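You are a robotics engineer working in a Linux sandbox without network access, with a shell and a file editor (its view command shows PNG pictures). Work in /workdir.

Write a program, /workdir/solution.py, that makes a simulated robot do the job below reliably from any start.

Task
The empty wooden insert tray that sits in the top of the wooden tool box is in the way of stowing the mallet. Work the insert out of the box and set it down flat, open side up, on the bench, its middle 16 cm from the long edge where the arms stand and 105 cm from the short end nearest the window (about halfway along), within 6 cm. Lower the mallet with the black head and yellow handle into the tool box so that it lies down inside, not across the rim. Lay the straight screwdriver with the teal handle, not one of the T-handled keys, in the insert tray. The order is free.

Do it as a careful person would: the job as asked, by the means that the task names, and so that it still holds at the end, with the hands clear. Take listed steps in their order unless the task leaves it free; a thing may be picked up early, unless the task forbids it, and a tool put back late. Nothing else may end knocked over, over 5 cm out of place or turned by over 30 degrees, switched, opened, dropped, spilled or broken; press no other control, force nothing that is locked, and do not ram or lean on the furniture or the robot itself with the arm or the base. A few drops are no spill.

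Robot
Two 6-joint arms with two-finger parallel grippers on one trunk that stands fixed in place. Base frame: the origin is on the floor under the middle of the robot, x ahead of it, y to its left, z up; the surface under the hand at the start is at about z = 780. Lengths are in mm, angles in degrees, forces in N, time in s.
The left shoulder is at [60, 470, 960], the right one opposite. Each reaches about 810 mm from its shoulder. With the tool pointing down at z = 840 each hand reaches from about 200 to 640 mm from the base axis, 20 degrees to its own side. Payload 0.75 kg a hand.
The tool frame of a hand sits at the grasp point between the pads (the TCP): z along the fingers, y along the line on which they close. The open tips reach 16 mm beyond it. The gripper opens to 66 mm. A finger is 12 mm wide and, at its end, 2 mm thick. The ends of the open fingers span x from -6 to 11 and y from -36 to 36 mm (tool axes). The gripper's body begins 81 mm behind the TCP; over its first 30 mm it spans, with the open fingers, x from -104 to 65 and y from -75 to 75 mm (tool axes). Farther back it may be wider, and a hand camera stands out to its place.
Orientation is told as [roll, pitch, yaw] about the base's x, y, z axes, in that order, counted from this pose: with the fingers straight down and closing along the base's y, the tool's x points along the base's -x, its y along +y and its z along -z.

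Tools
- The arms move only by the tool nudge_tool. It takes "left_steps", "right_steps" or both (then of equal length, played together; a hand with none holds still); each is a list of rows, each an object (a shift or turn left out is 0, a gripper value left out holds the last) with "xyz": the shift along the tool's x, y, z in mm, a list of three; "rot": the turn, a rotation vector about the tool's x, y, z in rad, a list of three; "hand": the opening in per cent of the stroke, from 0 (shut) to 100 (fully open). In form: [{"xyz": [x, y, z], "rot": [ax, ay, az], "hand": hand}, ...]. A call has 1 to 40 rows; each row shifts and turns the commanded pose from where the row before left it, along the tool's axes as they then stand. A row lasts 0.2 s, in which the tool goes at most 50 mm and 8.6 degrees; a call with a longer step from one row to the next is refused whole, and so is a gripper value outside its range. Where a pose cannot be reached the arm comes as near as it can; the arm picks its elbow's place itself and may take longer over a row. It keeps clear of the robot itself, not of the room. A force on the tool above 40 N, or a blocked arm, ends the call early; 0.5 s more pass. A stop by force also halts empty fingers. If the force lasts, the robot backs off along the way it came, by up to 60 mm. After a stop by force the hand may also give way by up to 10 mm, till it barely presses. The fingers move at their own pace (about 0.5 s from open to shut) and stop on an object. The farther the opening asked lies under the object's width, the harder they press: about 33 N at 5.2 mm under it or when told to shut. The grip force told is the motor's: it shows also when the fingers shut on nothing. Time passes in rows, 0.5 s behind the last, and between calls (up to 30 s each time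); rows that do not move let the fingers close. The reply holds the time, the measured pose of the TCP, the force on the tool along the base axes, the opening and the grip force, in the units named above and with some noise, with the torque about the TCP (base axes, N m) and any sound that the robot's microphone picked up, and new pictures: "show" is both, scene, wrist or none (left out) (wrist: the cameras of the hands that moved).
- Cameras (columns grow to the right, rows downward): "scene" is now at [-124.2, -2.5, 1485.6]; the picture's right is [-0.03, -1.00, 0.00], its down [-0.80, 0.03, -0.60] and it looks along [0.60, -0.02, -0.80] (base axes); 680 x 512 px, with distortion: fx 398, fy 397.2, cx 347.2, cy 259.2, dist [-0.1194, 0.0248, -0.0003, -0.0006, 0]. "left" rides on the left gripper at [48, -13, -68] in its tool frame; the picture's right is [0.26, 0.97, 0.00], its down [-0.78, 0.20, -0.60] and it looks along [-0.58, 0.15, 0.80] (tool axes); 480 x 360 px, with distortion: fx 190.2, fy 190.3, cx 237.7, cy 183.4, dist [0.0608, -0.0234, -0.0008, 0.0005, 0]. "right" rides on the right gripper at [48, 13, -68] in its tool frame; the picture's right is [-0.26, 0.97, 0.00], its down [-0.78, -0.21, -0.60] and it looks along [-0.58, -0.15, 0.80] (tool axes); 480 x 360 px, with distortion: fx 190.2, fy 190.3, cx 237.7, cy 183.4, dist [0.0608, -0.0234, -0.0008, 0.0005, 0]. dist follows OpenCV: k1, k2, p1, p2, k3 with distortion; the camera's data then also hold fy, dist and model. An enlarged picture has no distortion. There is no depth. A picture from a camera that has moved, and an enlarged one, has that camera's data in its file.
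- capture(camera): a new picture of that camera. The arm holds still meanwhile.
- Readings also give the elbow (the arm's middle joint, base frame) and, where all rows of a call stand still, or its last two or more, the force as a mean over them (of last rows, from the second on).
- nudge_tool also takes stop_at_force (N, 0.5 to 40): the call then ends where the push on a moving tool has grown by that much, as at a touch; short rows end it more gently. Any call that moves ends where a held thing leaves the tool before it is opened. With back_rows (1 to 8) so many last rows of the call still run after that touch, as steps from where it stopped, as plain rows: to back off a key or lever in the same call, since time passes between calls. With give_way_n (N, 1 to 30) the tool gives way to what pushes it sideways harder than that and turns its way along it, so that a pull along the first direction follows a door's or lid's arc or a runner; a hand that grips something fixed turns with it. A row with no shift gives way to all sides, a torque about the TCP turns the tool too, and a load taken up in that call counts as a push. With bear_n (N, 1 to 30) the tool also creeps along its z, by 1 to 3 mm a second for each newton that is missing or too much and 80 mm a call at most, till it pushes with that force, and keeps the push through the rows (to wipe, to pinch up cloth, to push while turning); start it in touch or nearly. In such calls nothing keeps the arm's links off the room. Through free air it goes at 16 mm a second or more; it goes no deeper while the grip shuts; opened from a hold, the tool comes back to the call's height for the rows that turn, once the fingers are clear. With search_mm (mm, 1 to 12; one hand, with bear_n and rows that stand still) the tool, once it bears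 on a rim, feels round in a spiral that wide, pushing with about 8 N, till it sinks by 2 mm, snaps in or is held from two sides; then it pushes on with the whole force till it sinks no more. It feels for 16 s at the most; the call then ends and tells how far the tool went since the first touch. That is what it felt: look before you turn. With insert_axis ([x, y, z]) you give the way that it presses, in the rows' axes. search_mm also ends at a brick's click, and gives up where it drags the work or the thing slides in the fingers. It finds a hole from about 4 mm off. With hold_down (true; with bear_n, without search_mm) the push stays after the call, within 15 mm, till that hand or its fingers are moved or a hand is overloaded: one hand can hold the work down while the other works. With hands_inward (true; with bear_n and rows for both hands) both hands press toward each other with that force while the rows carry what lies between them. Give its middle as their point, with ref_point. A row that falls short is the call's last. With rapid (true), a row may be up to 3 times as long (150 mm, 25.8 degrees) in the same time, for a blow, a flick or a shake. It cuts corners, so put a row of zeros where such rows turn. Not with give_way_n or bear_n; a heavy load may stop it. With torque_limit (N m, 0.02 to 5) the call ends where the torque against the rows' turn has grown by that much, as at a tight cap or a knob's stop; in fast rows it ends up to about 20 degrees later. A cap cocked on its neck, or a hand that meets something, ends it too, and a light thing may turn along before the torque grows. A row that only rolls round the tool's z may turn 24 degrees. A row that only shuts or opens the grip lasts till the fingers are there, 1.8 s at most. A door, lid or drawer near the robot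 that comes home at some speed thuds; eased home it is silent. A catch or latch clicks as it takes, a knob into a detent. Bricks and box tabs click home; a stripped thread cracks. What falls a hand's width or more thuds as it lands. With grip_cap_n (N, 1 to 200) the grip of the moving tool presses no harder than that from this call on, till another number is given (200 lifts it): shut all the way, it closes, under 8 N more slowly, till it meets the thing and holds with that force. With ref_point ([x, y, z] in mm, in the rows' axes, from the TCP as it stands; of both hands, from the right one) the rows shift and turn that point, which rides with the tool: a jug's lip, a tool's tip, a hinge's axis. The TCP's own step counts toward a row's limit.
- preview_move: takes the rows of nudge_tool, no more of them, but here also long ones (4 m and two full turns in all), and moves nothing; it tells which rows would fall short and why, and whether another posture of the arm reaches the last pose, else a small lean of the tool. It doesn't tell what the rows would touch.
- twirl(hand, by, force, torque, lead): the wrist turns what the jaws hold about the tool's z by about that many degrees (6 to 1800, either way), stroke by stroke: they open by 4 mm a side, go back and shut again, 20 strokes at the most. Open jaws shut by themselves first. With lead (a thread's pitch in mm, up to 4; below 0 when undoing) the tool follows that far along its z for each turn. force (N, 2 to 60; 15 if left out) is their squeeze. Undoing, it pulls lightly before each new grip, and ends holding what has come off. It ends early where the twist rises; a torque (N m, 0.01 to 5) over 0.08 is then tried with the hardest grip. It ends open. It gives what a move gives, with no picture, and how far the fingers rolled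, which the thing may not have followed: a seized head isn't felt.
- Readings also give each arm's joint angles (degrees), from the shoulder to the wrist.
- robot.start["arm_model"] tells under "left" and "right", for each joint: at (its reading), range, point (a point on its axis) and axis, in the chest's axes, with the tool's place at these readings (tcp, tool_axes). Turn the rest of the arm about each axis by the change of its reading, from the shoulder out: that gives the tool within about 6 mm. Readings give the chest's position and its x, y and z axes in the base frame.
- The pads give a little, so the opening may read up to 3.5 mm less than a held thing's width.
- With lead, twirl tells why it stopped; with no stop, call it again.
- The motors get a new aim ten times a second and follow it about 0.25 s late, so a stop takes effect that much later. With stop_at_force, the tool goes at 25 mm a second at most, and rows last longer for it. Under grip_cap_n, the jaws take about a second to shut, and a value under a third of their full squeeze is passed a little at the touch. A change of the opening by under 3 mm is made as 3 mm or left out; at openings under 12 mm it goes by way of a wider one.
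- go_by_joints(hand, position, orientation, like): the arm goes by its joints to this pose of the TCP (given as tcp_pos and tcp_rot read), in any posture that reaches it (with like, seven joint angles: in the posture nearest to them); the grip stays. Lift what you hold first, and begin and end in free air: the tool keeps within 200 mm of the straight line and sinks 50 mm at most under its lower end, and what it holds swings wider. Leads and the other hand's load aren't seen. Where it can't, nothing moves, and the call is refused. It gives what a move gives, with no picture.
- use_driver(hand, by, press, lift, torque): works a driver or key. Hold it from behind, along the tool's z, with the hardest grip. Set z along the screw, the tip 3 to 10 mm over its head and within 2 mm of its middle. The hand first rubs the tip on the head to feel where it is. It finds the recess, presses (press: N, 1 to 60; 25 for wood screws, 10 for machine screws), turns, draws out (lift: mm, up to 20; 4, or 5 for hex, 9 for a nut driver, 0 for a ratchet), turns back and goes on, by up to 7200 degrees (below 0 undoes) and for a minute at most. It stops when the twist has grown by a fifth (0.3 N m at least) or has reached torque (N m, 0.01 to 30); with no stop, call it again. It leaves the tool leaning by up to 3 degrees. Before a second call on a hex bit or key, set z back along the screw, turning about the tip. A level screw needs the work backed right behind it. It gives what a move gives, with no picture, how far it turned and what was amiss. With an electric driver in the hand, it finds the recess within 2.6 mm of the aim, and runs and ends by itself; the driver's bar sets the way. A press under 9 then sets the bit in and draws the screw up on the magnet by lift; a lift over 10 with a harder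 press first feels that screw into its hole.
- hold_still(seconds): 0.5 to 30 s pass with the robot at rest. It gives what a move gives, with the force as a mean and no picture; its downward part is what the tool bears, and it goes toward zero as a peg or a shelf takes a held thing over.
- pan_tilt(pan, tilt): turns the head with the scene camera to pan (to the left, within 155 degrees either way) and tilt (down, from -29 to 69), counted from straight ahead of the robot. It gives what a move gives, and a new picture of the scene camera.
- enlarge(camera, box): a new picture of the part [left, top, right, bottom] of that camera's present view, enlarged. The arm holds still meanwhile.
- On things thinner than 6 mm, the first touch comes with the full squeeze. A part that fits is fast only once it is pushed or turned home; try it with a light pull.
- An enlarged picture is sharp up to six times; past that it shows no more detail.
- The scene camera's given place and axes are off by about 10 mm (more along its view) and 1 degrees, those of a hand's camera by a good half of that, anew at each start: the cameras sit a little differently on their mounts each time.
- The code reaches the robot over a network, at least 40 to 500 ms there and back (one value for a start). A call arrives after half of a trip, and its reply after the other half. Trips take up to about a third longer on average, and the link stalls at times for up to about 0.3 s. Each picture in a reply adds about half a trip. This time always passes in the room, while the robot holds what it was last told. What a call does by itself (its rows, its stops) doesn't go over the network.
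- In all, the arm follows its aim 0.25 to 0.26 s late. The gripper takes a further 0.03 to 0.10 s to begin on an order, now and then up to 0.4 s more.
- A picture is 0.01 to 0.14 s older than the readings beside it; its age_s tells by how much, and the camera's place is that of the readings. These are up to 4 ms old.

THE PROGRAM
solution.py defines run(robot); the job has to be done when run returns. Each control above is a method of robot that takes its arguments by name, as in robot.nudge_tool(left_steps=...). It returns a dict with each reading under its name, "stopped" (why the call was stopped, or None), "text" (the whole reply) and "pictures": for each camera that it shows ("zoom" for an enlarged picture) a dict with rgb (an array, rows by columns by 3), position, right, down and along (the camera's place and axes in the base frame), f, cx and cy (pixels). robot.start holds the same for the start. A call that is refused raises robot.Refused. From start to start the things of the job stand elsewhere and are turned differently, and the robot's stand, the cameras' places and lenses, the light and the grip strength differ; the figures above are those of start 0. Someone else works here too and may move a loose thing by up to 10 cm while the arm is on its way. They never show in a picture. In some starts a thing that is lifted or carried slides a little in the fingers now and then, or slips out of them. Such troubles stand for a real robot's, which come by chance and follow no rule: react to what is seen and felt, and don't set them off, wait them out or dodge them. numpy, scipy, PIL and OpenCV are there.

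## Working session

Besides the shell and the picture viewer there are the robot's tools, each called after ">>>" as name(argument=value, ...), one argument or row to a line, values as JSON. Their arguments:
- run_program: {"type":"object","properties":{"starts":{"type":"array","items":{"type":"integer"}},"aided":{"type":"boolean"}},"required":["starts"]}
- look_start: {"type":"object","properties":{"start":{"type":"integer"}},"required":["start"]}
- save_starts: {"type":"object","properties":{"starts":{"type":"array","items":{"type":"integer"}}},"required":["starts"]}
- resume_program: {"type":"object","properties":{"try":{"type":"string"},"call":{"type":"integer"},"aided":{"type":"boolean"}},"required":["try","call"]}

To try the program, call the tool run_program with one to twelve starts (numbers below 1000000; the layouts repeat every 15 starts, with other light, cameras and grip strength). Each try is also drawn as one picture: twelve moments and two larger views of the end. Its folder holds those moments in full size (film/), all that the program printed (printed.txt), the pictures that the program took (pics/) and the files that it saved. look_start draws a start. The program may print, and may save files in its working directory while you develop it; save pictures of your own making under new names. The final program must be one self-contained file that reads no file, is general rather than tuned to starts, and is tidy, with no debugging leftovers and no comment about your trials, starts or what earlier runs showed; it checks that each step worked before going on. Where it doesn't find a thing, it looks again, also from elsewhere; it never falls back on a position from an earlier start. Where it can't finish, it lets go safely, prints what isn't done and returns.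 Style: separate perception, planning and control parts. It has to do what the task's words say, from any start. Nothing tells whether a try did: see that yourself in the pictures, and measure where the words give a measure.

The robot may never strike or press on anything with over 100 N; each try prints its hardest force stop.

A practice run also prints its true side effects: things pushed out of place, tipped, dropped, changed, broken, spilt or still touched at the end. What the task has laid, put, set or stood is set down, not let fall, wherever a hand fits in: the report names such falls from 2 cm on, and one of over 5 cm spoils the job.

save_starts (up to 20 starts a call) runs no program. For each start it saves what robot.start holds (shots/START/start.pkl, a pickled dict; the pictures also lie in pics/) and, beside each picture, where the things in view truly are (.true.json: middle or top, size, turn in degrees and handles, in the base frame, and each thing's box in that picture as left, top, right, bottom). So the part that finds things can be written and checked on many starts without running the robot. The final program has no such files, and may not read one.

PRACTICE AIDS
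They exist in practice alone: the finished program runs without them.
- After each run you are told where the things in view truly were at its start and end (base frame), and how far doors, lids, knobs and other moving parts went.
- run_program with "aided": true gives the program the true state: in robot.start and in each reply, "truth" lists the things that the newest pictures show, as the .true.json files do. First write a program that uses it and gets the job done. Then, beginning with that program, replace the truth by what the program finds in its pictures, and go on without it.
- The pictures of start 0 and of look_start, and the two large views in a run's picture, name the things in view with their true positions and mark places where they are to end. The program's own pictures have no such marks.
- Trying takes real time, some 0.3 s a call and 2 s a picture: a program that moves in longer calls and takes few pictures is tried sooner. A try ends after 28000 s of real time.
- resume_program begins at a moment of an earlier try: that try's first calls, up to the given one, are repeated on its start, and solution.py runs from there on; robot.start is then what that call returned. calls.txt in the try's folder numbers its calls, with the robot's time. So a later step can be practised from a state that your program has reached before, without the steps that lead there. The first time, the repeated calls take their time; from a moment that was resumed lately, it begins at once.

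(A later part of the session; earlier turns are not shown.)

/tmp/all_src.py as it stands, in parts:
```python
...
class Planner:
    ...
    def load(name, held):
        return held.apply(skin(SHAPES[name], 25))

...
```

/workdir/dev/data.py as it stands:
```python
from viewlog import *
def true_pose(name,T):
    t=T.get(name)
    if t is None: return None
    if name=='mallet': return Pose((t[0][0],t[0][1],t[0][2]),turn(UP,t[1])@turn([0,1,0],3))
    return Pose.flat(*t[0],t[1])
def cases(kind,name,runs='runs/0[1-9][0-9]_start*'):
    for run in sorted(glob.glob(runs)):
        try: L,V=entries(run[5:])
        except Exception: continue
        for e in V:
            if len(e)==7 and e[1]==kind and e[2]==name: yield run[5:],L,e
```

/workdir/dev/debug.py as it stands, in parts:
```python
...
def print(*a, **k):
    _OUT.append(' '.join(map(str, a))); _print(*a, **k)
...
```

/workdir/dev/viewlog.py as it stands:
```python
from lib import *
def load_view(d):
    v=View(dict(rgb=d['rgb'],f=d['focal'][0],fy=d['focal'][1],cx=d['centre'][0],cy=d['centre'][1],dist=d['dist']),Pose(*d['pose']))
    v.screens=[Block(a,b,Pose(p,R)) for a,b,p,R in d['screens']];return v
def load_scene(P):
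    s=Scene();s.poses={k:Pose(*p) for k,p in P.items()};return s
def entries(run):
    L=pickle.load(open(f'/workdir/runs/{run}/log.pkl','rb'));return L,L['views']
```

```bash
cd /workdir && for r in 023_start127 023_start125 022_start133; do grep -B4 -A9 "STOP.*left the" runs/$r/dbg.txt | cut -c1-150 | grep -v "^Going\|^Trying\|locate mal\|locate scr" | head -11; echo; done; ls runs/023_start127/film
```

```text
[42] touch [435. 106. 954.9] F [ 1. -3. 11.]
[43] jaws 0 -> 5.7 F [-4. 4. 6.] grip 32.8 dz -0.9
[45] move1 l [ 435.9 107.4 1011.1] x179 t20>179 off [-0. -1. 0.7] 0.5 lead [ 0.8 2.1 30.1] F [ -1. 0. -13.] w 5.7
[46] held tray [-0.1 -0.2 -0.8 0.7 0.8 0.2] tilt 1.5 ERR [-7.1 -3.9 1.3] -0.6 truetilt 1
[47] STOP row 5 (left hand): the held thing left the tool; the commanded pose is now the measured one
[49] move1 l [ 412.1 140.8 1043.8] x172 t21>170 off [ 0. 0. -0.1] 0.0 lead [ 0.8 -0.8 0.5] F [-6. 7. -6.] w 27.0
[50] move1 l [ 300.1 520.1 1150. ] x180 t0>-180 off [-0.1 1.9 -0.3] 1.5 lead [ 2.3 -1.1 1.5] F [-10. -5. -13.] w 27.0
[51] locate tray False
[53] viewpoint l 134
[53] viewpoint r 123

[45] touch [334.3 100.3 952.3] F [-2. 5. 3.]
[46] jaws 0 -> 5.5 F [ 3. -3. 11.] grip 30.5 dz 1.3
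[47] move1 l [ 333. 101.2 1009. ] x-179 t0>-180 off [ 0.9 -0.9 -11.3] 1.5 lead [-1.3 -1.1 20.3] F [ 1. -2. -10.] w 5.5
[48] held tray [-0.2 0.6 -0.2 0.9 0.7 0.8] tilt 2.6 ERR [-1.3 1.3 2.2] 0.4 truetilt 2
[49] STOP row 5 (left hand): the held thing left the tool; the commanded pose is now the measured one
[51] move1 l [ 328.1 110.5 1055.5] x180 t0>110 off [-0.7 -1.4 -0.4] 0.2 lead [-1.2 3.4 2.8] F [-2. 2. -2.] w 26.9
[52] move1 l [ 300. 519.9 1150. ] x180 t0>-180 off [ 0.2 -1.5 -2.2] 0.9 lead [2.3 3.9 3.7] F [ -8. -2. -10.] w 26.9
[53] locate tray True [331. 25.3 928. ] 0.8 ERR [-1. 0.3 0. ] 0.8 truetilt 0
[55] pick l tray_pull 0.71 [332.7 120.3 951. ] x-179 t0>-180
[55] pick r tray_pull 0.02 [334.7 -69.7 951.7] x-179 t5>-179

[39] move1 l [345.5 105.2 987. ] x-180 t0>-180 off [-0.2 0.4 1.7] 0.4 lead [ 1.1 0.4 11.9] F [ 9. -12. 1.] w 40.0
[41] feel 1.2 l [345.5 105.2 951. ] x-180 t0>-180 off [1.4 0.2 1.2] 0.3 lead [-1.6 0.7 -6.6] F [ 3. -3. 6.] w 40.0
[42] touch [346.9 105.3 951. ] F [-1. 0. 6.]
[43] jaws 0 -> 5.6 F [-4. 6. 2.] grip 33.0 dz 2.8
[44] STOP row 4 (left hand): the held thing left the tool; the commanded pose is now the measured one
[46] move1 l [ 347.2 102.3 1008. ] x-179 t0>-114 off [-0.1 0.2 -0.8] 0.1 lead [ 1.3 -1.2 3.6] F [-4. 5. -3.] w 27.0
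[47] move1 l [ 300. 520.1 1150.1] x180 t0>-180 off [-1. 0.9 -1.6] 1.4 lead [ 4.2 -0.8 3.2] F [-10. -2. -11.] w 27.0
[48] locate tray True [343.2 11.5 928. ] 0.7 ERR [ 2.2 -0.5 0. ] 0.7 truetilt 0
[50] pick l tray_picks 0.21 [345.1 106.5 951. ] x-179 t0>-180
[52] move1 l [ 345.1 106.5 1006. ] x-179 t0>-180 off [ 2.9 -3.9 3.2] 1.0 lead [ 0.1 -1.9 -6. ] F [-12. 16. -8.] w 66.0

00_0s.png
01_15s.png
02_36s.png
03_48s.png
04_60s.png
05_83s.png
06_96s.png
07_121s.png
08_140s.png
09_160s.png
10_187s.png
11_207s.png
```

View /workdir/runs/023_start127/film.png

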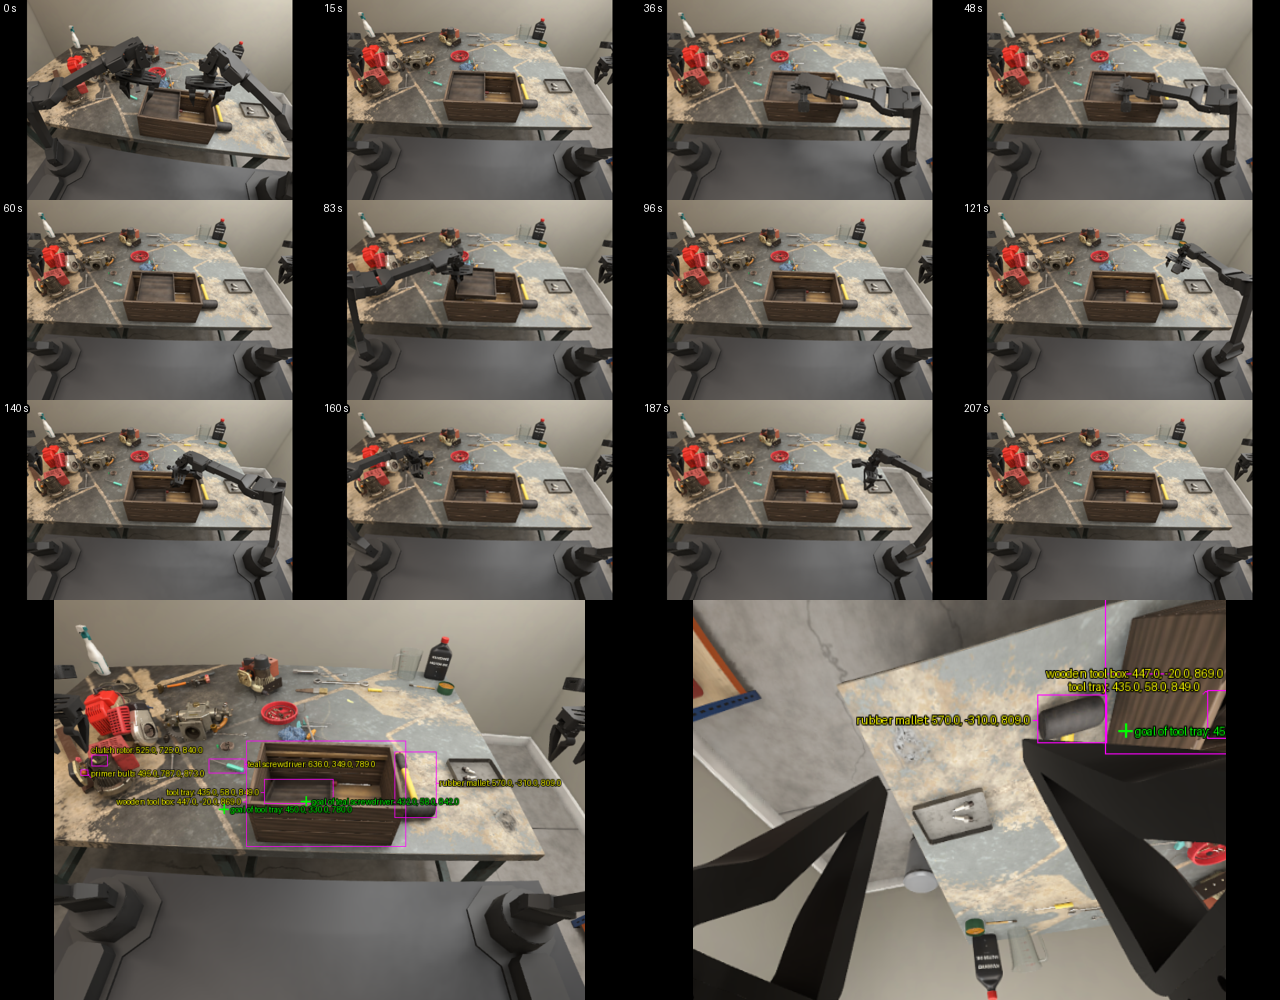

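```bash
cd /workdir && cat > dev/t56.py <<'E'
from data import *
for run in sorted(glob.glob('runs/0[12][0-9]_start*')):
    try: L=pickle.load(open(run+'/log.pkl','rb'));log=L['log'];log[0][2]
    except Exception: continue
    for i,e in enumerate(log):
        r=e[-1]
        if r.get('stopped') and 'left the' in r['stopped']:
            h='left' if '(left' in r['stopped'] else 'right'
            j=max(k for k in range(i) if any(row.get('hand')==0 for row in log[k][1].get(h+'_steps',[])))
            p0=np.array(log[j][-1][h+'_tcp_pos'])
            print(run[5:],i+1,'w',log[j][-1][h+'_gripper_width'],r['stopped'][11:17],[(round(x[-1]['time']-log[j][-1]['time'],1),(x[-1][h+'_tcp_pos']-p0).round().tolist()) for x in log[j+1:i+1] if 'time' in x[-1]])
E
python dev/t56.py; cat src/32_cases.py; grep -n "def \|^class " src/10_geometry.py | cut -c1-110
```

```text
015_start47 42 w 5.8 row 4  [(2.5, [-3.0, 5.0, 58.0])]
015_start47 62 w 5.7 row 28 [(1.7, [2.0, 0.0, 48.0]), (2.8, [0.0, -0.0, 56.0]), (3.9, [0.0, -1.0, 57.0]), (14.1, [6.0, 311.0, -80.0])]
015_start47 80 w 21.4 row 7  [(1.7, [-1.0, -2.0, 33.0]), (2.8, [-1.0, -2.0, 34.0]), (8.0, [-90.0, -17.0, 102.0])]
016_start48 96 w 5.7 row 4  [(2.0, [3.0, -4.0, 55.0])]
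016_start48 209 w 5.7 row 3  [(1.8, [3.0, -3.0, 59.0])]
017_start48 120 w 18.9 row 12 [(1.4, [-3.0, -2.0, 4.0]), (2.8, [3.0, -0.0, 69.0]), (3.6, [3.0, -0.0, 70.0]), (7.8, [-4.0, -21.0, 71.0])]
019_start68 198 w 16.1 row 5  [(1.7, [6.0, -2.0, 32.0]), (2.8, [6.0, -2.0, 33.0]), (9.2, [-41.0, 5.0, 98.0])]
022_start120 128 w 16.0 row 1  [(1.5, [-2.0, -2.0, 31.0]), (2.6, [-2.0, -2.0, 33.0])]
022_start127 111 w 15.9 row 6  [(1.4, [-5.0, -0.0, 31.0]), (2.2, [-4.0, 0.0, 32.0]), (7.4, [-75.0, 15.0, 103.0])]
022_start133 44 w 5.6 row 4  [(2.2, [1.0, -3.0, 56.0])]
023_start125 49 w 5.5 row 5  [(1.4, [0.0, -1.0, 46.0]), (2.2, [1.0, -1.0, 47.0]), (7.5, [-6.0, 10.0, 104.0])]
023_start127 47 w 5.7 row 5  [(1.3, [1.0, -1.0, 43.0]), (2.0, [-1.0, -1.0, 58.0]), (2.8, [-1.0, -1.0, 59.0]), (8.3, [-25.0, 34.0, 90.0])]
# ----------------------------------------------------------------------------
# Perception: the bench, the box and the tray
# ----------------------------------------------------------------------------

BOX, TRAY = Joinery(BOX_EDGES, 40, BOX_BLOCKS), Joinery(TRAY_EDGES, 30, TRAY_BLOCKS)
BENCH = Joinery(BENCH_SIDES + BENCH_ENDS, 50, BENCH_BLOCKS)
INSIDE_PIECES = edge_pieces(BOX_INSIDE_EDGES, 25)
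WORK_MIDDLE, WORK_RADIUS = np.array([450.0, 0.0]), 620.0


def find_rectangles(views, z, half, blocks, middle, radius, yaws, step, count):
    """The likeliest places (x, y, yaw) of a level rectangle whose middle is within radius of the given one."""
    n = int((radius + np.hypot(*half)) / step) + 2
    ticks = np.arange(-n, n + 1) * step
    points = np.dstack([*np.meshgrid(middle[0] + ticks, middle[1] + ticks), np.full((len(ticks),) * 2, z)])
    tensor, cover = np.zeros(points.shape, np.float32), np.zeros(points.shape[:2], np.float32)
    for view in views:
        q = view.pose.local(points)
        uv = view.pixels(q)
        seen = cv2.erode(view.within(view.sight(blocks), q, uv).astype(np.float32), np.ones((3, 3), np.uint8))
        flat = view.sample(view.shade, uv)
        gx, gy = (cv2.Sobel(flat, cv2.CV_32F, *order, scale=0.125) for order in ((1, 0), (0, 1)))
        tensor += np.dstack([(gx * gx).mean(-1), (gx * gy).mean(-1), (gy * gy).mean(-1)]) * seen[..., None]
        cover += seen
    tensor /= np.maximum(cover, 1)[..., None]
    hx, hy = (int(round(h / step)) for h in half)
    found = []
    for yaw in yaws:
        c, s = np.cos(np.radians(yaw)), np.sin(np.radians(yaw))
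        across_x, across_y = (tensor @ np.float32(w) for w in ((c * c, 2 * c * s, s * s), (s * s, -2 * c * s, c * c)))
        lean = (across_x - across_y) / (across_x + across_y + 0.04 ** 2)
        lean = cv2.warpAffine(lean, cv2.getRotationMatrix2D((n, n), float(yaw), 1), lean.shape)
        ends = cv2.dilate(cv2.boxFilter(lean, -1, (1, 2 * hy + 1), normalize=False), np.ones((1, 3), np.uint8))
        sides = cv2.dilate(cv2.boxFilter(-lean, -1, (2 * hx + 1, 1), normalize=False), np.ones((3, 1), np.uint8))
        score = sum(np.roll(ends, k * hx, 1) + np.roll(sides, k * hy, 0) for k in (-1, 1))
        score[np.hypot(*np.meshgrid(ticks, ticks)) > radius] = -np.inf
        for _ in range(count):
            row, column = np.unravel_index(score.argmax(), score.shape)
            found.append((score[row, column], *(middle + turn(UP, yaw)[:2, :2] @ ticks[[column, row]]), yaw))
            score[max(row - 2, 0):row + 3, max(column - 2, 0):column + 3] = -np.inf
    best = []
    for _, x, y, yaw in sorted(found, reverse=True):
        if all(np.hypot(x - u, y - v) > 2.5 * step or abs(wrap(yaw - w, 180)) > 6 for u, v, w in best):
            best.append((x, y, yaw))
    return best[:count]


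def edge_clarity(views, edges, pose, others):
    """From 0 to 1, how clearly some edges show, and how much of them."""
    shown = [(view, pose.apply(visible_pieces(view, edge_pieces(edges, 50), pose, others))) for view in views]
    found = [edge_support(view, pieces) for view, pieces in shown if len(pieces)]
    return sum(map(np.sum, found)) / (sum(map(len, found)) + 8)


def find_bench(views, box, others):
    """The bench's frame, given that its near edge runs between the robot's stand and the box."""
    half = np.array(BENCH_SIZE) / 2
    middle = np.array([half[0] + box.p[0] - BOX_HALF[0], 0.0])
    fits = []
    for x, y, yaw in find_rectangles(views, BENCH_Z, half, others, middle, 600.0, np.arange(-8, 8.1, 1), 8.0, 12):
        corner = Pose.flat(x, y, BENCH_Z, yaw) @ Pose((*-half, 0))
        if corner.local((STAND_FRONT, 0, 0))[0] < 50 and corner.local(box.p)[0] > BOX_HALF[0] - 40:
            pose, _ = fit_shape(views, BENCH, others, corner, (10, 10, 0, 0, 0, 0.7))
            fits.append((pose, np.prod([edge_clarity(views, edges, pose, others) for edges in (BENCH_SIDES, BENCH_ENDS)]) ** 0.5))
    return best_fit(fits, 0.4)


def box_guesses(views):
    rim = np.array(BOX_HALF) - BOX_WALL / 2
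    found = find_rectangles(views, BENCH_Z + BOX_HEIGHT, rim, [], WORK_MIDDLE, WORK_RADIUS, np.arange(-90, 90, 3), 6.0, 6)
    return [Pose.flat(x, y, BENCH_Z, yaw) for x, y, yaw in found]


def tray_guesses(views, others):
    rim = np.array(TRAY_HALF) - TRAY_WALL / 2
    found = find_rectangles(views, BENCH_Z + TRAY_HEIGHT, rim, others, WORK_MIDDLE, WORK_RADIUS, np.arange(-90, 90, 4), 5.0, 8)
    return [Pose.flat(x, y, BENCH_Z, yaw) for x, y, yaw in found]


def seated_tray(box, along):
    return box @ Pose((0, along, LEDGE_TOP))


def find_seated_tray(views, box):
    """Slides the tray along the ledges to where it best explains what shows inside the box; None if it is empty."""
    travel = BOX_INNER[1] - TRAY_HALF[1]
    options = [seated_tray(box, along) for along in np.linspace(-travel, travel, 61)] + [None]
    ends = TRAY.pieces[np.abs(TRAY.pieces[:, 0, 1] - TRAY.pieces[:, -1, 1]) < 1]
    walls = placed(BOX_BLOCKS, box)

    def evidence(tray):
        blocks = walls + (placed(TRAY_BLOCKS, tray) if tray else [])
        total = 0.0
        for view, (pose, pieces) in itertools.product(views, [(box, INSIDE_PIECES)] + ([(tray, ends)] if tray else [])):
            seen = visible_pieces(view, pieces, pose, blocks)
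            total += (edge_support(view, pose.apply(seen)) - 0.45).sum() if len(seen) else 0.0
        return total

    return max(options, key=evidence)


9:def unit(v):
14:def turn(axis, degrees):
19:def heading(v):
24:def direction(degrees):
28:def wrap(degrees, period=360.0):
32:class Pose:
35:    def __init__(self, p=(0, 0, 0), R=None):
40:    def flat(x, y, z, yaw):
44:    def small(six):
48:    def __matmul__(self, other):
52:    def __repr__(self):
56:    def six(self):
59:    def inverse(self):
62:    def apply(self, points):
65:    def local(self, points):
68:    def shifted(self, shift):
71:    def led(self, step):
75:    def toward(self, other, share):
79:    def gap(self, other):
85:    def yaw(self):
89:    def tilt(self):
93:class Block:
96:    def __init__(self, low, high, frame=None):
100:    def placed(self, pose):
103:    def grown(self, margin):
106:    def distance(self, points):
112:    def entry(self, eye, rays):
122:    def skin(self, step):
130:class Turned:
133:    def __init__(self, profile, frame=None, oval=1.0):
141:    def hides(self, eye, points):
147:def bar(a, b, radius):
155:def placed(blocks, pose):
159:def first_entry(blocks, eye, rays):
166:def outline(half_x, half_y, z):
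172:def uprights(half_x, half_y, low, high):
176:def open_case(half_x, half_y, height, wall, floor):
185:def skin(blocks, step):
```

```bash
cd /workdir; wc -l src/*.py; ls dev; ls runs | tail -30; cat src/80_job.py
```

```text
    18 src/00_head.py
   188 src/10_geometry.py
   116 src/20_things.py
   118 src/25_robot_shape.py
   248 src/30_camera.py
   101 src/32_cases.py
   182 src/34_tools.py
   230 src/36_observer.py
   141 src/50_kinematics.py
   326 src/60_grasps.py
   142 src/70_control.py
   398 src/80_job.py
  2208 total
brief.py
build.sh
build_exp.sh
cam.py
data.py
debug.py
e1.py
e2.py
ed.py
exp_common.py
exp_joints.py
exp_lift.py
exp_mallet.py
exp_tray.py
explore_lib.py
lib.py
mallet_views.pkl
mont.py
sv.py
t1.py
t10.py
t11.py
t12.py
t13.py
t14.py
t15.py
t16.py
t17.py
t18.py
t19.py
t2.py
t20.py
t21.py
t22.py
t23.py
t24.py
t25.py
t26.py
t27.py
t28.py
t29.py
t3.py
t30.py
t31.py
t32.py
t33.py
t34.py
t35.py
t36.py
t37.py
t38.py
t39.py
t4.py
t40.py
t41.py
t42.py
t5.py
t50.py
t51.py
t52.py
t53.py
t54.py
t55.py
t56.py
t6.py
t7.py
t8.py
t9.py
turned.py
viewlog.py
018_start46
019_start61
019_start68
020_start62
020_start63
020_start65
020_start83
021_start105
021_start109
021_start111
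021_start112
021_start114
021_start115
022_start120
022_start121
022_start122
022_start123
022_start124
022_start125
022_start126
022_start127
022_start128
022_start129
022_start131
022_start133
023_start120
023_start125
023_start126
023_start127
023_start128
# ----------------------------------------------------------------------------
# The job
# ----------------------------------------------------------------------------

HEAD_VIEWS = ((0, 50), (-25, 50), (25, 50))
GRIP_WIDTHS = {"tray": (2.5, 11.0), "mallet": (14.0, 29.0), "screwdriver": (11.0, 22.0)}
ZOOM_RADII = {"mallet": 210.0, "screwdriver": 135.0}
MAY_REST_HIGH = {"tray": 12.0, "mallet": 30.0, "screwdriver": 12.0}
FAIR_PRICE = 0.55
EASED_LIFT = 4.0
MAX_ROUNDS, MAX_SETBACKS, MAX_SLIDES, MAX_VIEWS, MAX_DOUBTS = 30, 6, 4, 6, 2


@dataclass
class Load:
    """What a hand holds, and its pose in the tool frame."""
    name: str
    held: Pose


class Slipped(Setback):
    """A held thing has left the fingers."""


class Job:
    def __init__(self, robot):
        self.link, self.scene = Link(robot), Scene()
        self.start = robot.start
        models = {side: ArmModel(robot.start, side) for side in SIDES}
        self.observer = Observer(models, self.scene)
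        self.planners = {side: Planner(model, self.scene) for side, model in models.items()}
        self.arms = {side: Arm(self.link, model) for side, model in models.items()}
        self.last_seen = {}
        self.setbacks = dict.fromkeys(SHAPES, 0)
        self.slides = dict.fromkeys(SHAPES, 0)
        self.fallen = set()

    # Looking

    def head_view(self, pan, tilt):
        return self.observer.view(self.link.call("pan_tilt", pan=pan, tilt=tilt), "scene")

    def enlarge(self, view, point, radius):
        """An enlarged view of what lies around a point in the head's latest view."""
        half = view.size / 2 / np.clip(view.size[1] * view.pose.local(point)[2] / (2 * radius * view.focal[1]), 1, 5)
        middle = np.clip(view.project(point), half, view.size - half)
        reply = self.link.call("enlarge", camera="scene", box=np.r_[middle - half, middle + half].round().astype(int).tolist())
        return self.observer.enlarged(view, reply["pictures"]["zoom"])

    def glance(self, arm, held=()):
        """Views from the head and from an arm's hand, with the box's pose and that hand's error checked by them."""
        reply = arm.pause(show="both")
        head = self.observer.view(reply, "scene")
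        if self.observer.locate("box", [head], held):
            self.observer.calibrate_hand(arm.side, reply, held=held)
        return [head, self.observer.view(reply, arm.side)]

    def look_at(self, arm, name):
        """Finds a thing near a hand. A tool is placed by that hand's camera alone, whose errors the hand shares."""
        views = self.glance(arm)
        return self.observer.locate(name, views) if name == "tray" else self.observer.locate_by_hand(name, arm.side, self.link.reply)

    def survey(self):
        """Calibrates the cameras and finds the bench and the box."""
        for side, arm in self.arms.items():
            arm.move([self.parking(arm)], Arm.BRISK)
            replies = []
            for opening in (STROKE / 2, STROKE):
                arm.set_jaws(opening)
                replies.append(arm.pause(show="wrist"))
            self.observer.calibrate_mount(side, replies)
        if not any(self.observer.calibrate(self.link.call("pan_tilt", pan=pan, tilt=tilt), self.start) for pan, tilt in HEAD_VIEWS):
            raise Setback("the tool box is nowhere to be seen")
        views = [self.observer.view(self.link.reply, "scene")]
        for pan in (-35, 35):
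            views.append(self.head_view(pan, 44))
            self.scene.bench = find_bench(views, self.scene.poses["box"], self.scene.blocks())
            if self.scene.bench:
                return
        raise Setback("the bench's edges are nowhere to be seen")

    def find_from_head(self, name, view):
        """Looks for a thing in the head's latest view, and for a tool in enlarged parts of it, the likeliest first."""
        if name not in ZOOM_RADII:
            return self.observer.locate(name, [view])
        points = self.observer.suspects(name, view)[:4]
        if name in self.scene.poses:
            known = (self.scene.poses[name] @ FINDERS[name].middle).p
            if not view.shows(known[None], self.scene.blocks(name))[0]:
                return True
            points = [known] + [point for point in points if np.linalg.norm(point - known) > 30]
        return any(self.observer.locate(name, [self.enlarge(view, point, ZOOM_RADII[name])]) for point in points)

    def search(self, name, head):
        """Looks for a thing with the hands' cameras, first where it was last and where the head's view does not reach."""
        chances = Chances(self.scene, name, head, [arm.model.shoulder for arm in self.arms.values()])
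        if name in self.last_seen:
            chances.hint(self.last_seen[name], 55.0, 200.0)
        view = head
        for _ in range(MAX_VIEWS):
            for rank, point in enumerate(self.observer.suspects(name, view)[:2] if name in FINDERS else []):
                chances.hint(point, 35.0, 80.0 / (1 + rank))
            options = [(*planner.viewpoint(self.observer.view(self.start, side), chances.points, chances.weights), side)
                       for side, planner in self.planners.items()]
            tool, _, side = max(options, key=lambda option: option[1])
            if tool is None:
                break
            arm = self.arms[side]
            self.park(but=arm)
            arm.set_jaws(STROKE)
            self.travel(arm, tool)
            if self.look_at(arm, name):
                return True
            view = self.observer.view(self.link.reply, side)
            chances.rule_out(view)
        return False

    def forget(self, name):
        if name in self.scene.poses:
            self.last_seen[name] = self.scene.poses.pop(name).p

    def take_stock(self, doubted=()):
        """Brings all poses up to date, with the arms out of the way; doubted things are looked for from near."""
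        self.park()
        view = self.head_view(*HEAD_VIEWS[0])
        missing = [name for name in SHAPES if name in doubted or not self.find_from_head(name, view)]
        for name in missing:
            if name == "box" or (name == "mallet" and self.scene.lies_in("mallet", "box") and name not in doubted):
                continue
            if name in self.scene.poses:
                self.last_seen[name] = self.scene.poses[name].p
            if not self.search(name, view):
                self.forget(name)

    # Moving

    @staticmethod
    def parking(arm):
        return leaning_tool(arm.model.shoulder + (240, 50 * np.sign(arm.model.shoulder[1]), 190), 180)

    def park(self, but=None):
        for arm in self.arms.values():
            if arm is not but and arm.tool.gap(self.parking(arm))[0] > 50:
                self.travel(arm, self.parking(arm))

    def travel(self, arm, goal, load=None, within=None):
        route = self.planners[arm.side].route(arm.tool, goal, arm.opening, *((load.name, load.held) if load else ()))
        if route is None:
            raise Setback(f"the {arm.side} arm has no clear way")
        arm.move(route[1:], Arm.CAREFUL if load else Arm.BRISK, within)

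    # Taking

    def choose(self, name, picks, places, most=np.inf):
        """The arm and the grip that serve best, or None if none does for that price."""
        options = [(*planner.best_pick(name, picks, places), side) for side, planner in self.planners.items()]
        pick, price, side = min(options, key=lambda option: option[1])
        return (self.arms[side], pick) if price < most else None

    def approach(self, arm, name, pick, picks, places, most=np.inf):
        """Brings the hand before a thing and follows it until it is seen to lie where the grip expects it."""
        self.park(but=arm)
        arm.set_jaws(STROKE)
        for _ in range(4):
            self.travel(arm, pick.ready, within=8.0)
            before = self.scene.poses[name]
            if not self.look_at(arm, name):
                self.forget(name)
                raise Setback(f"the {name} is not where it was")
            distance, angle = before.gap(self.scene.poses[name])
            if distance < 20 and angle < 8:
                return replace(pick, tool=self.scene.poses[name] @ before.inverse() @ pick.tool)
            pick, price = self.planners[arm.side].best_pick(name, picks, places, near=arm.tool)
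            if price >= most:
                break
        raise Setback(f"the {name} has moved")

    @staticmethod
    def grips(arm, name):
        least, most = GRIP_WIDTHS[name]
        return least < arm.opening < most

    def grasp(self, arm, name, pick):
        arm.set_jaws(pick.opening)
        arm.move([backed(pick.tool, 36.0)], within=3.5)
        if arm.feel(pick.tool) < 10:
            arm.touch_down()
            arm.model.correct(self.link.reply, arm.tool.shifted((pick.tool.p[2] - arm.tool.p[2]) * UP))
            arm.set_jaws(0)
            if self.grips(arm, name) or pick.thin:
                return Load(name, pick.held)
            arm.set_jaws(pick.opening)
        arm.move([pick.ready])
        raise Setback(f"the fingers missed the {name}")

    # Carrying and setting down

    def check_grip(self, arm, load):
        self.scene.move(load.name, arm.tool @ load.held)
        if not self.grips(arm, load.name):
            self.forget(load.name)
            self.fallen.add(load.name)
            raise Slipped(f"the {load.name} has slipped out")

    def check_hold(self, arm, load):
        """Looks at how the hand holds its load and at where that is to go."""
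        self.check_grip(arm, load)
        blocks = placed(SHAPES[load.name], arm.tool @ load.held)
        views = self.glance(arm, [block.grown(4) for block in blocks])
        self.check_grip(arm, load)
        if load.name == "tray":
            load.held = self.observer.held_tray(views, arm.tool, load.held)
            return
        if load.name == "screwdriver":
            self.observer.locate("tray", views, blocks)
        middle = (arm.tool @ load.held @ FINDERS[load.name].middle).p
        views[0] = self.enlarge(views[0], middle, ZOOM_RADII[load.name])
        load.held, tool = self.observer.held_tool(load.name, views, arm.tool, load.held)
        if load.name == "mallet":
            arm.model.correct(self.link.reply, tool)

    def release(self, arm, name, away):
        arm.set_jaws(GRIP_WIDTHS[name][1] + 16)
        arm.move([away])

    def set_down(self, arm, load, place):
        """Lowers a load from above its place and lets go if it has come to rest there; tells whether it has."""
        above, rest = place.above @ load.held.inverse(), place.rest @ load.held.inverse()
        arm.move([above], within=4.0)
        close = rest.toward(above, 45.0 / rest.gap(above)[0])
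        clear = close.gap(above)[0] < 30 or arm.feel(close) < 20
        if clear and close.gap(above)[0] > 30:
            arm.move([close], within=5.0)
        rests = clear and arm.feel(rest, 7.0) < MAY_REST_HIGH[load.name]
        self.check_grip(arm, load)
        if rests:
            self.scene.move(load.name, place.rest)
            self.fallen.discard(load.name)
            self.release(arm, load.name, above)
        else:
            arm.move([above])
        return rests

    def loosened(self, load, pick):
        """Whether the mallet has swung or slid in the fingers so far that it is better taken anew."""
        distance, angle = load.held.inverse().gap(pick.held.inverse())
        return load.name == "mallet" and self.setbacks["mallet"] < 2 and (distance > 14 or angle > 14)

    def deliver(self, arm, load, pick, places):
        """Lifts a load, carries it over one of the places and sets it down there."""
        lifted = False
        for _ in range(10):
            try:
                if not lifted:
                    arm.move([pick.carried], within=14.0)
                self.check_hold(arm, load)
                if not lifted and self.loosened(load, pick):
                    break
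                lifted = True
                place, _ = self.planners[arm.side].best_place(load.name, load.held, places, arm.tool, per_mm=0.001)
                if place is None:
                    break
                above = place.above @ load.held.inverse()
                distance, angle = arm.tool.gap(above)
                if distance > 25 or angle > 12:
                    self.travel(arm, above, load, within=14.0)
                elif self.set_down(arm, load, place):
                    return
            except Slipped:
                raise
            except Setback as setback:
                print(f"Going on with the {load.name}: {setback}.")
                self.check_grip(arm, load)
        raise Setback(f"the {load.name} could not be carried to its place in this grip")

    def put_back(self, arm, load, pick):
        """Frees a hand that could not deliver its load: sets that down where it was taken, or else where it is."""
        with contextlib.suppress(Setback):
            if self.grips(arm, load.name) and arm.tool.gap(pick.carried)[0] > 25:
                self.travel(arm, pick.carried, load, within=8.0)
        if self.grips(arm, load.name):
            arm.feel(arm.tool.shifted((BENCH_Z + 10 - arm.tool.p[2]) * UP))
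        self.forget(load.name)
        rise = BENCH_Z + BOX_HEIGHT + 50 - arm.tool.p[2] if self.scene.holds("box", arm.tool.p, 40) else 60.0
        self.release(arm, load.name, arm.tool.shifted(max(rise, 0) * UP))

    def transfer(self, name, picks, places, most=np.inf):
        """Takes a thing to one of the places; tells whether there was a plan for that."""
        choice = self.choose(name, picks, places, most)
        if choice is None:
            return False
        arm = choice[0]
        pick = self.approach(arm, name, choice[1], picks, places, most + 0.15)
        load = self.grasp(arm, name, pick)
        try:
            self.deliver(arm, load, pick, places)
        except Setback:
            self.put_back(arm, load, pick)
            raise
        self.look_at(arm, name)
        return True

    def slide(self, name, pulls, shift_for):
        """Draws a thing over what it rests on; tells whether there was a need and a plan for that."""
        def picks(scene):
            return pulls(scene, shift_for(scene))

        choice = self.slides[name] < MAX_SLIDES and np.linalg.norm(shift_for(self.scene)) > 20 and self.choose(name, picks, None)
        if not choice:
            return False
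        arm = choice[0]
        pick = self.approach(arm, name, choice[1], picks, None)
        self.grasp(arm, name, pick)
        self.slides[name] += 1
        start = arm.tool
        if name != "tray":
            arm.steer([start.shifted(EASED_LIFT * UP)], Arm.FEELING)
        arm.feel(start.shifted(shift_for(self.scene) + 2 * UP))
        self.scene.move(name, self.scene.poses[name].shifted((arm.tool.p - start.p) * [1, 1, 0]))
        self.release(arm, name, backed(arm.tool, pick.distance))
        return True

    # Deciding

    def undone(self):
        """What is still to do, by the thing that it concerns."""
        poses, left = self.scene.poses, {}
        if "tray" not in poses or poses["tray"].gap(Pose(self.scene.tray_goal))[0] > 0.7 * GOAL_TOLERANCE:
            left["tray"] = "the insert tray is not in its place on the bench"
        if not self.scene.lies_in("mallet", "box"):
            left["mallet"] = "the mallet does not lie in the tool box"
        if not self.scene.lies_in("screwdriver", "tray"):
            left["screwdriver"] = "the screwdriver does not lie in the tray"
        for name in sorted(self.fallen):
            left.setdefault(name, f"the {name} fell into its place and has not been set down there")
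        return left

    def move_tray(self):
        return (self.scene.tray_seated and self.slide("tray", tray_pulls, tray_slide)) or self.transfer("tray", tray_picks, tray_places)

    def move_mallet(self):
        """Where no grip serves well for both lifting the mallet and stowing it, it is first drawn nearer."""
        if "tray" not in self.scene.poses or self.scene.tray_seated:
            return False
        if not self.scene.holds("box", self.scene.poses["mallet"].p) and np.linalg.norm(mallet_slide(self.scene)) > 25:
            if self.transfer("mallet", mallet_picks, mallet_places, FAIR_PRICE) or self.slide("mallet", mallet_pulls, mallet_slide):
                return True
        return self.transfer("mallet", mallet_picks, mallet_places)

    def move_screwdriver(self):
        """Where the screwdriver cannot be taken, the tray is drawn away from it, or it is drawn to a better spot."""
        if "tray" not in self.scene.poses:
            return False
        if self.transfer("screwdriver", driver_picks, driver_places):
            return True
        if self.scene.tray_seated or self.scene.holds("tray", self.scene.poses["screwdriver"].p):
            return False
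        if crowding(self.scene.poses["screwdriver"], placed(TRAY_BLOCKS, self.scene.poses["tray"])) > 15:
            if self.slide("tray", tray_pulls, tray_aside):
                self.take_stock()
                return "screwdriver" not in self.scene.poses or self.move_screwdriver()
        return self.slide("screwdriver", driver_pulls, driver_slide)

    def attend_to(self, name):
        """Tries the next step for a thing; tells whether there was one to try."""
        if name not in self.scene.poses or self.setbacks[name] >= MAX_SETBACKS:
            return False
        try:
            return {"tray": self.move_tray, "mallet": self.move_mallet, "screwdriver": self.move_screwdriver}[name]()
        except Setback as setback:
            print(f"Trying again: {setback}.")
            self.setbacks[name] += 1
            return True

    def work(self):
        """Does the job step by step, looking anew after each; returns what is left undone."""
        doubted, doubts = (), 0
        for _ in range(MAX_ROUNDS):
            try:
                if self.scene.bench is None:
                    self.survey()
                self.take_stock(doubted)
                left = tuple(self.undone())
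                doubted = () if any(self.attend_to(name) for name in left) else left
                doubts += bool(doubted)
                if not left or doubts > MAX_DOUBTS:
                    break
            except Setback as setback:
                print(f"Trying again: {setback}.")
        with contextlib.suppress(Setback):
            self.park()
        return list(self.undone().values()) if self.scene.bench else ["the bench or the tool box was not found, so nothing was moved"]


def run(robot):
    left = Job(robot).work()
    print("Not done: " + "; ".join(left) + "." if left else "Done.")
```

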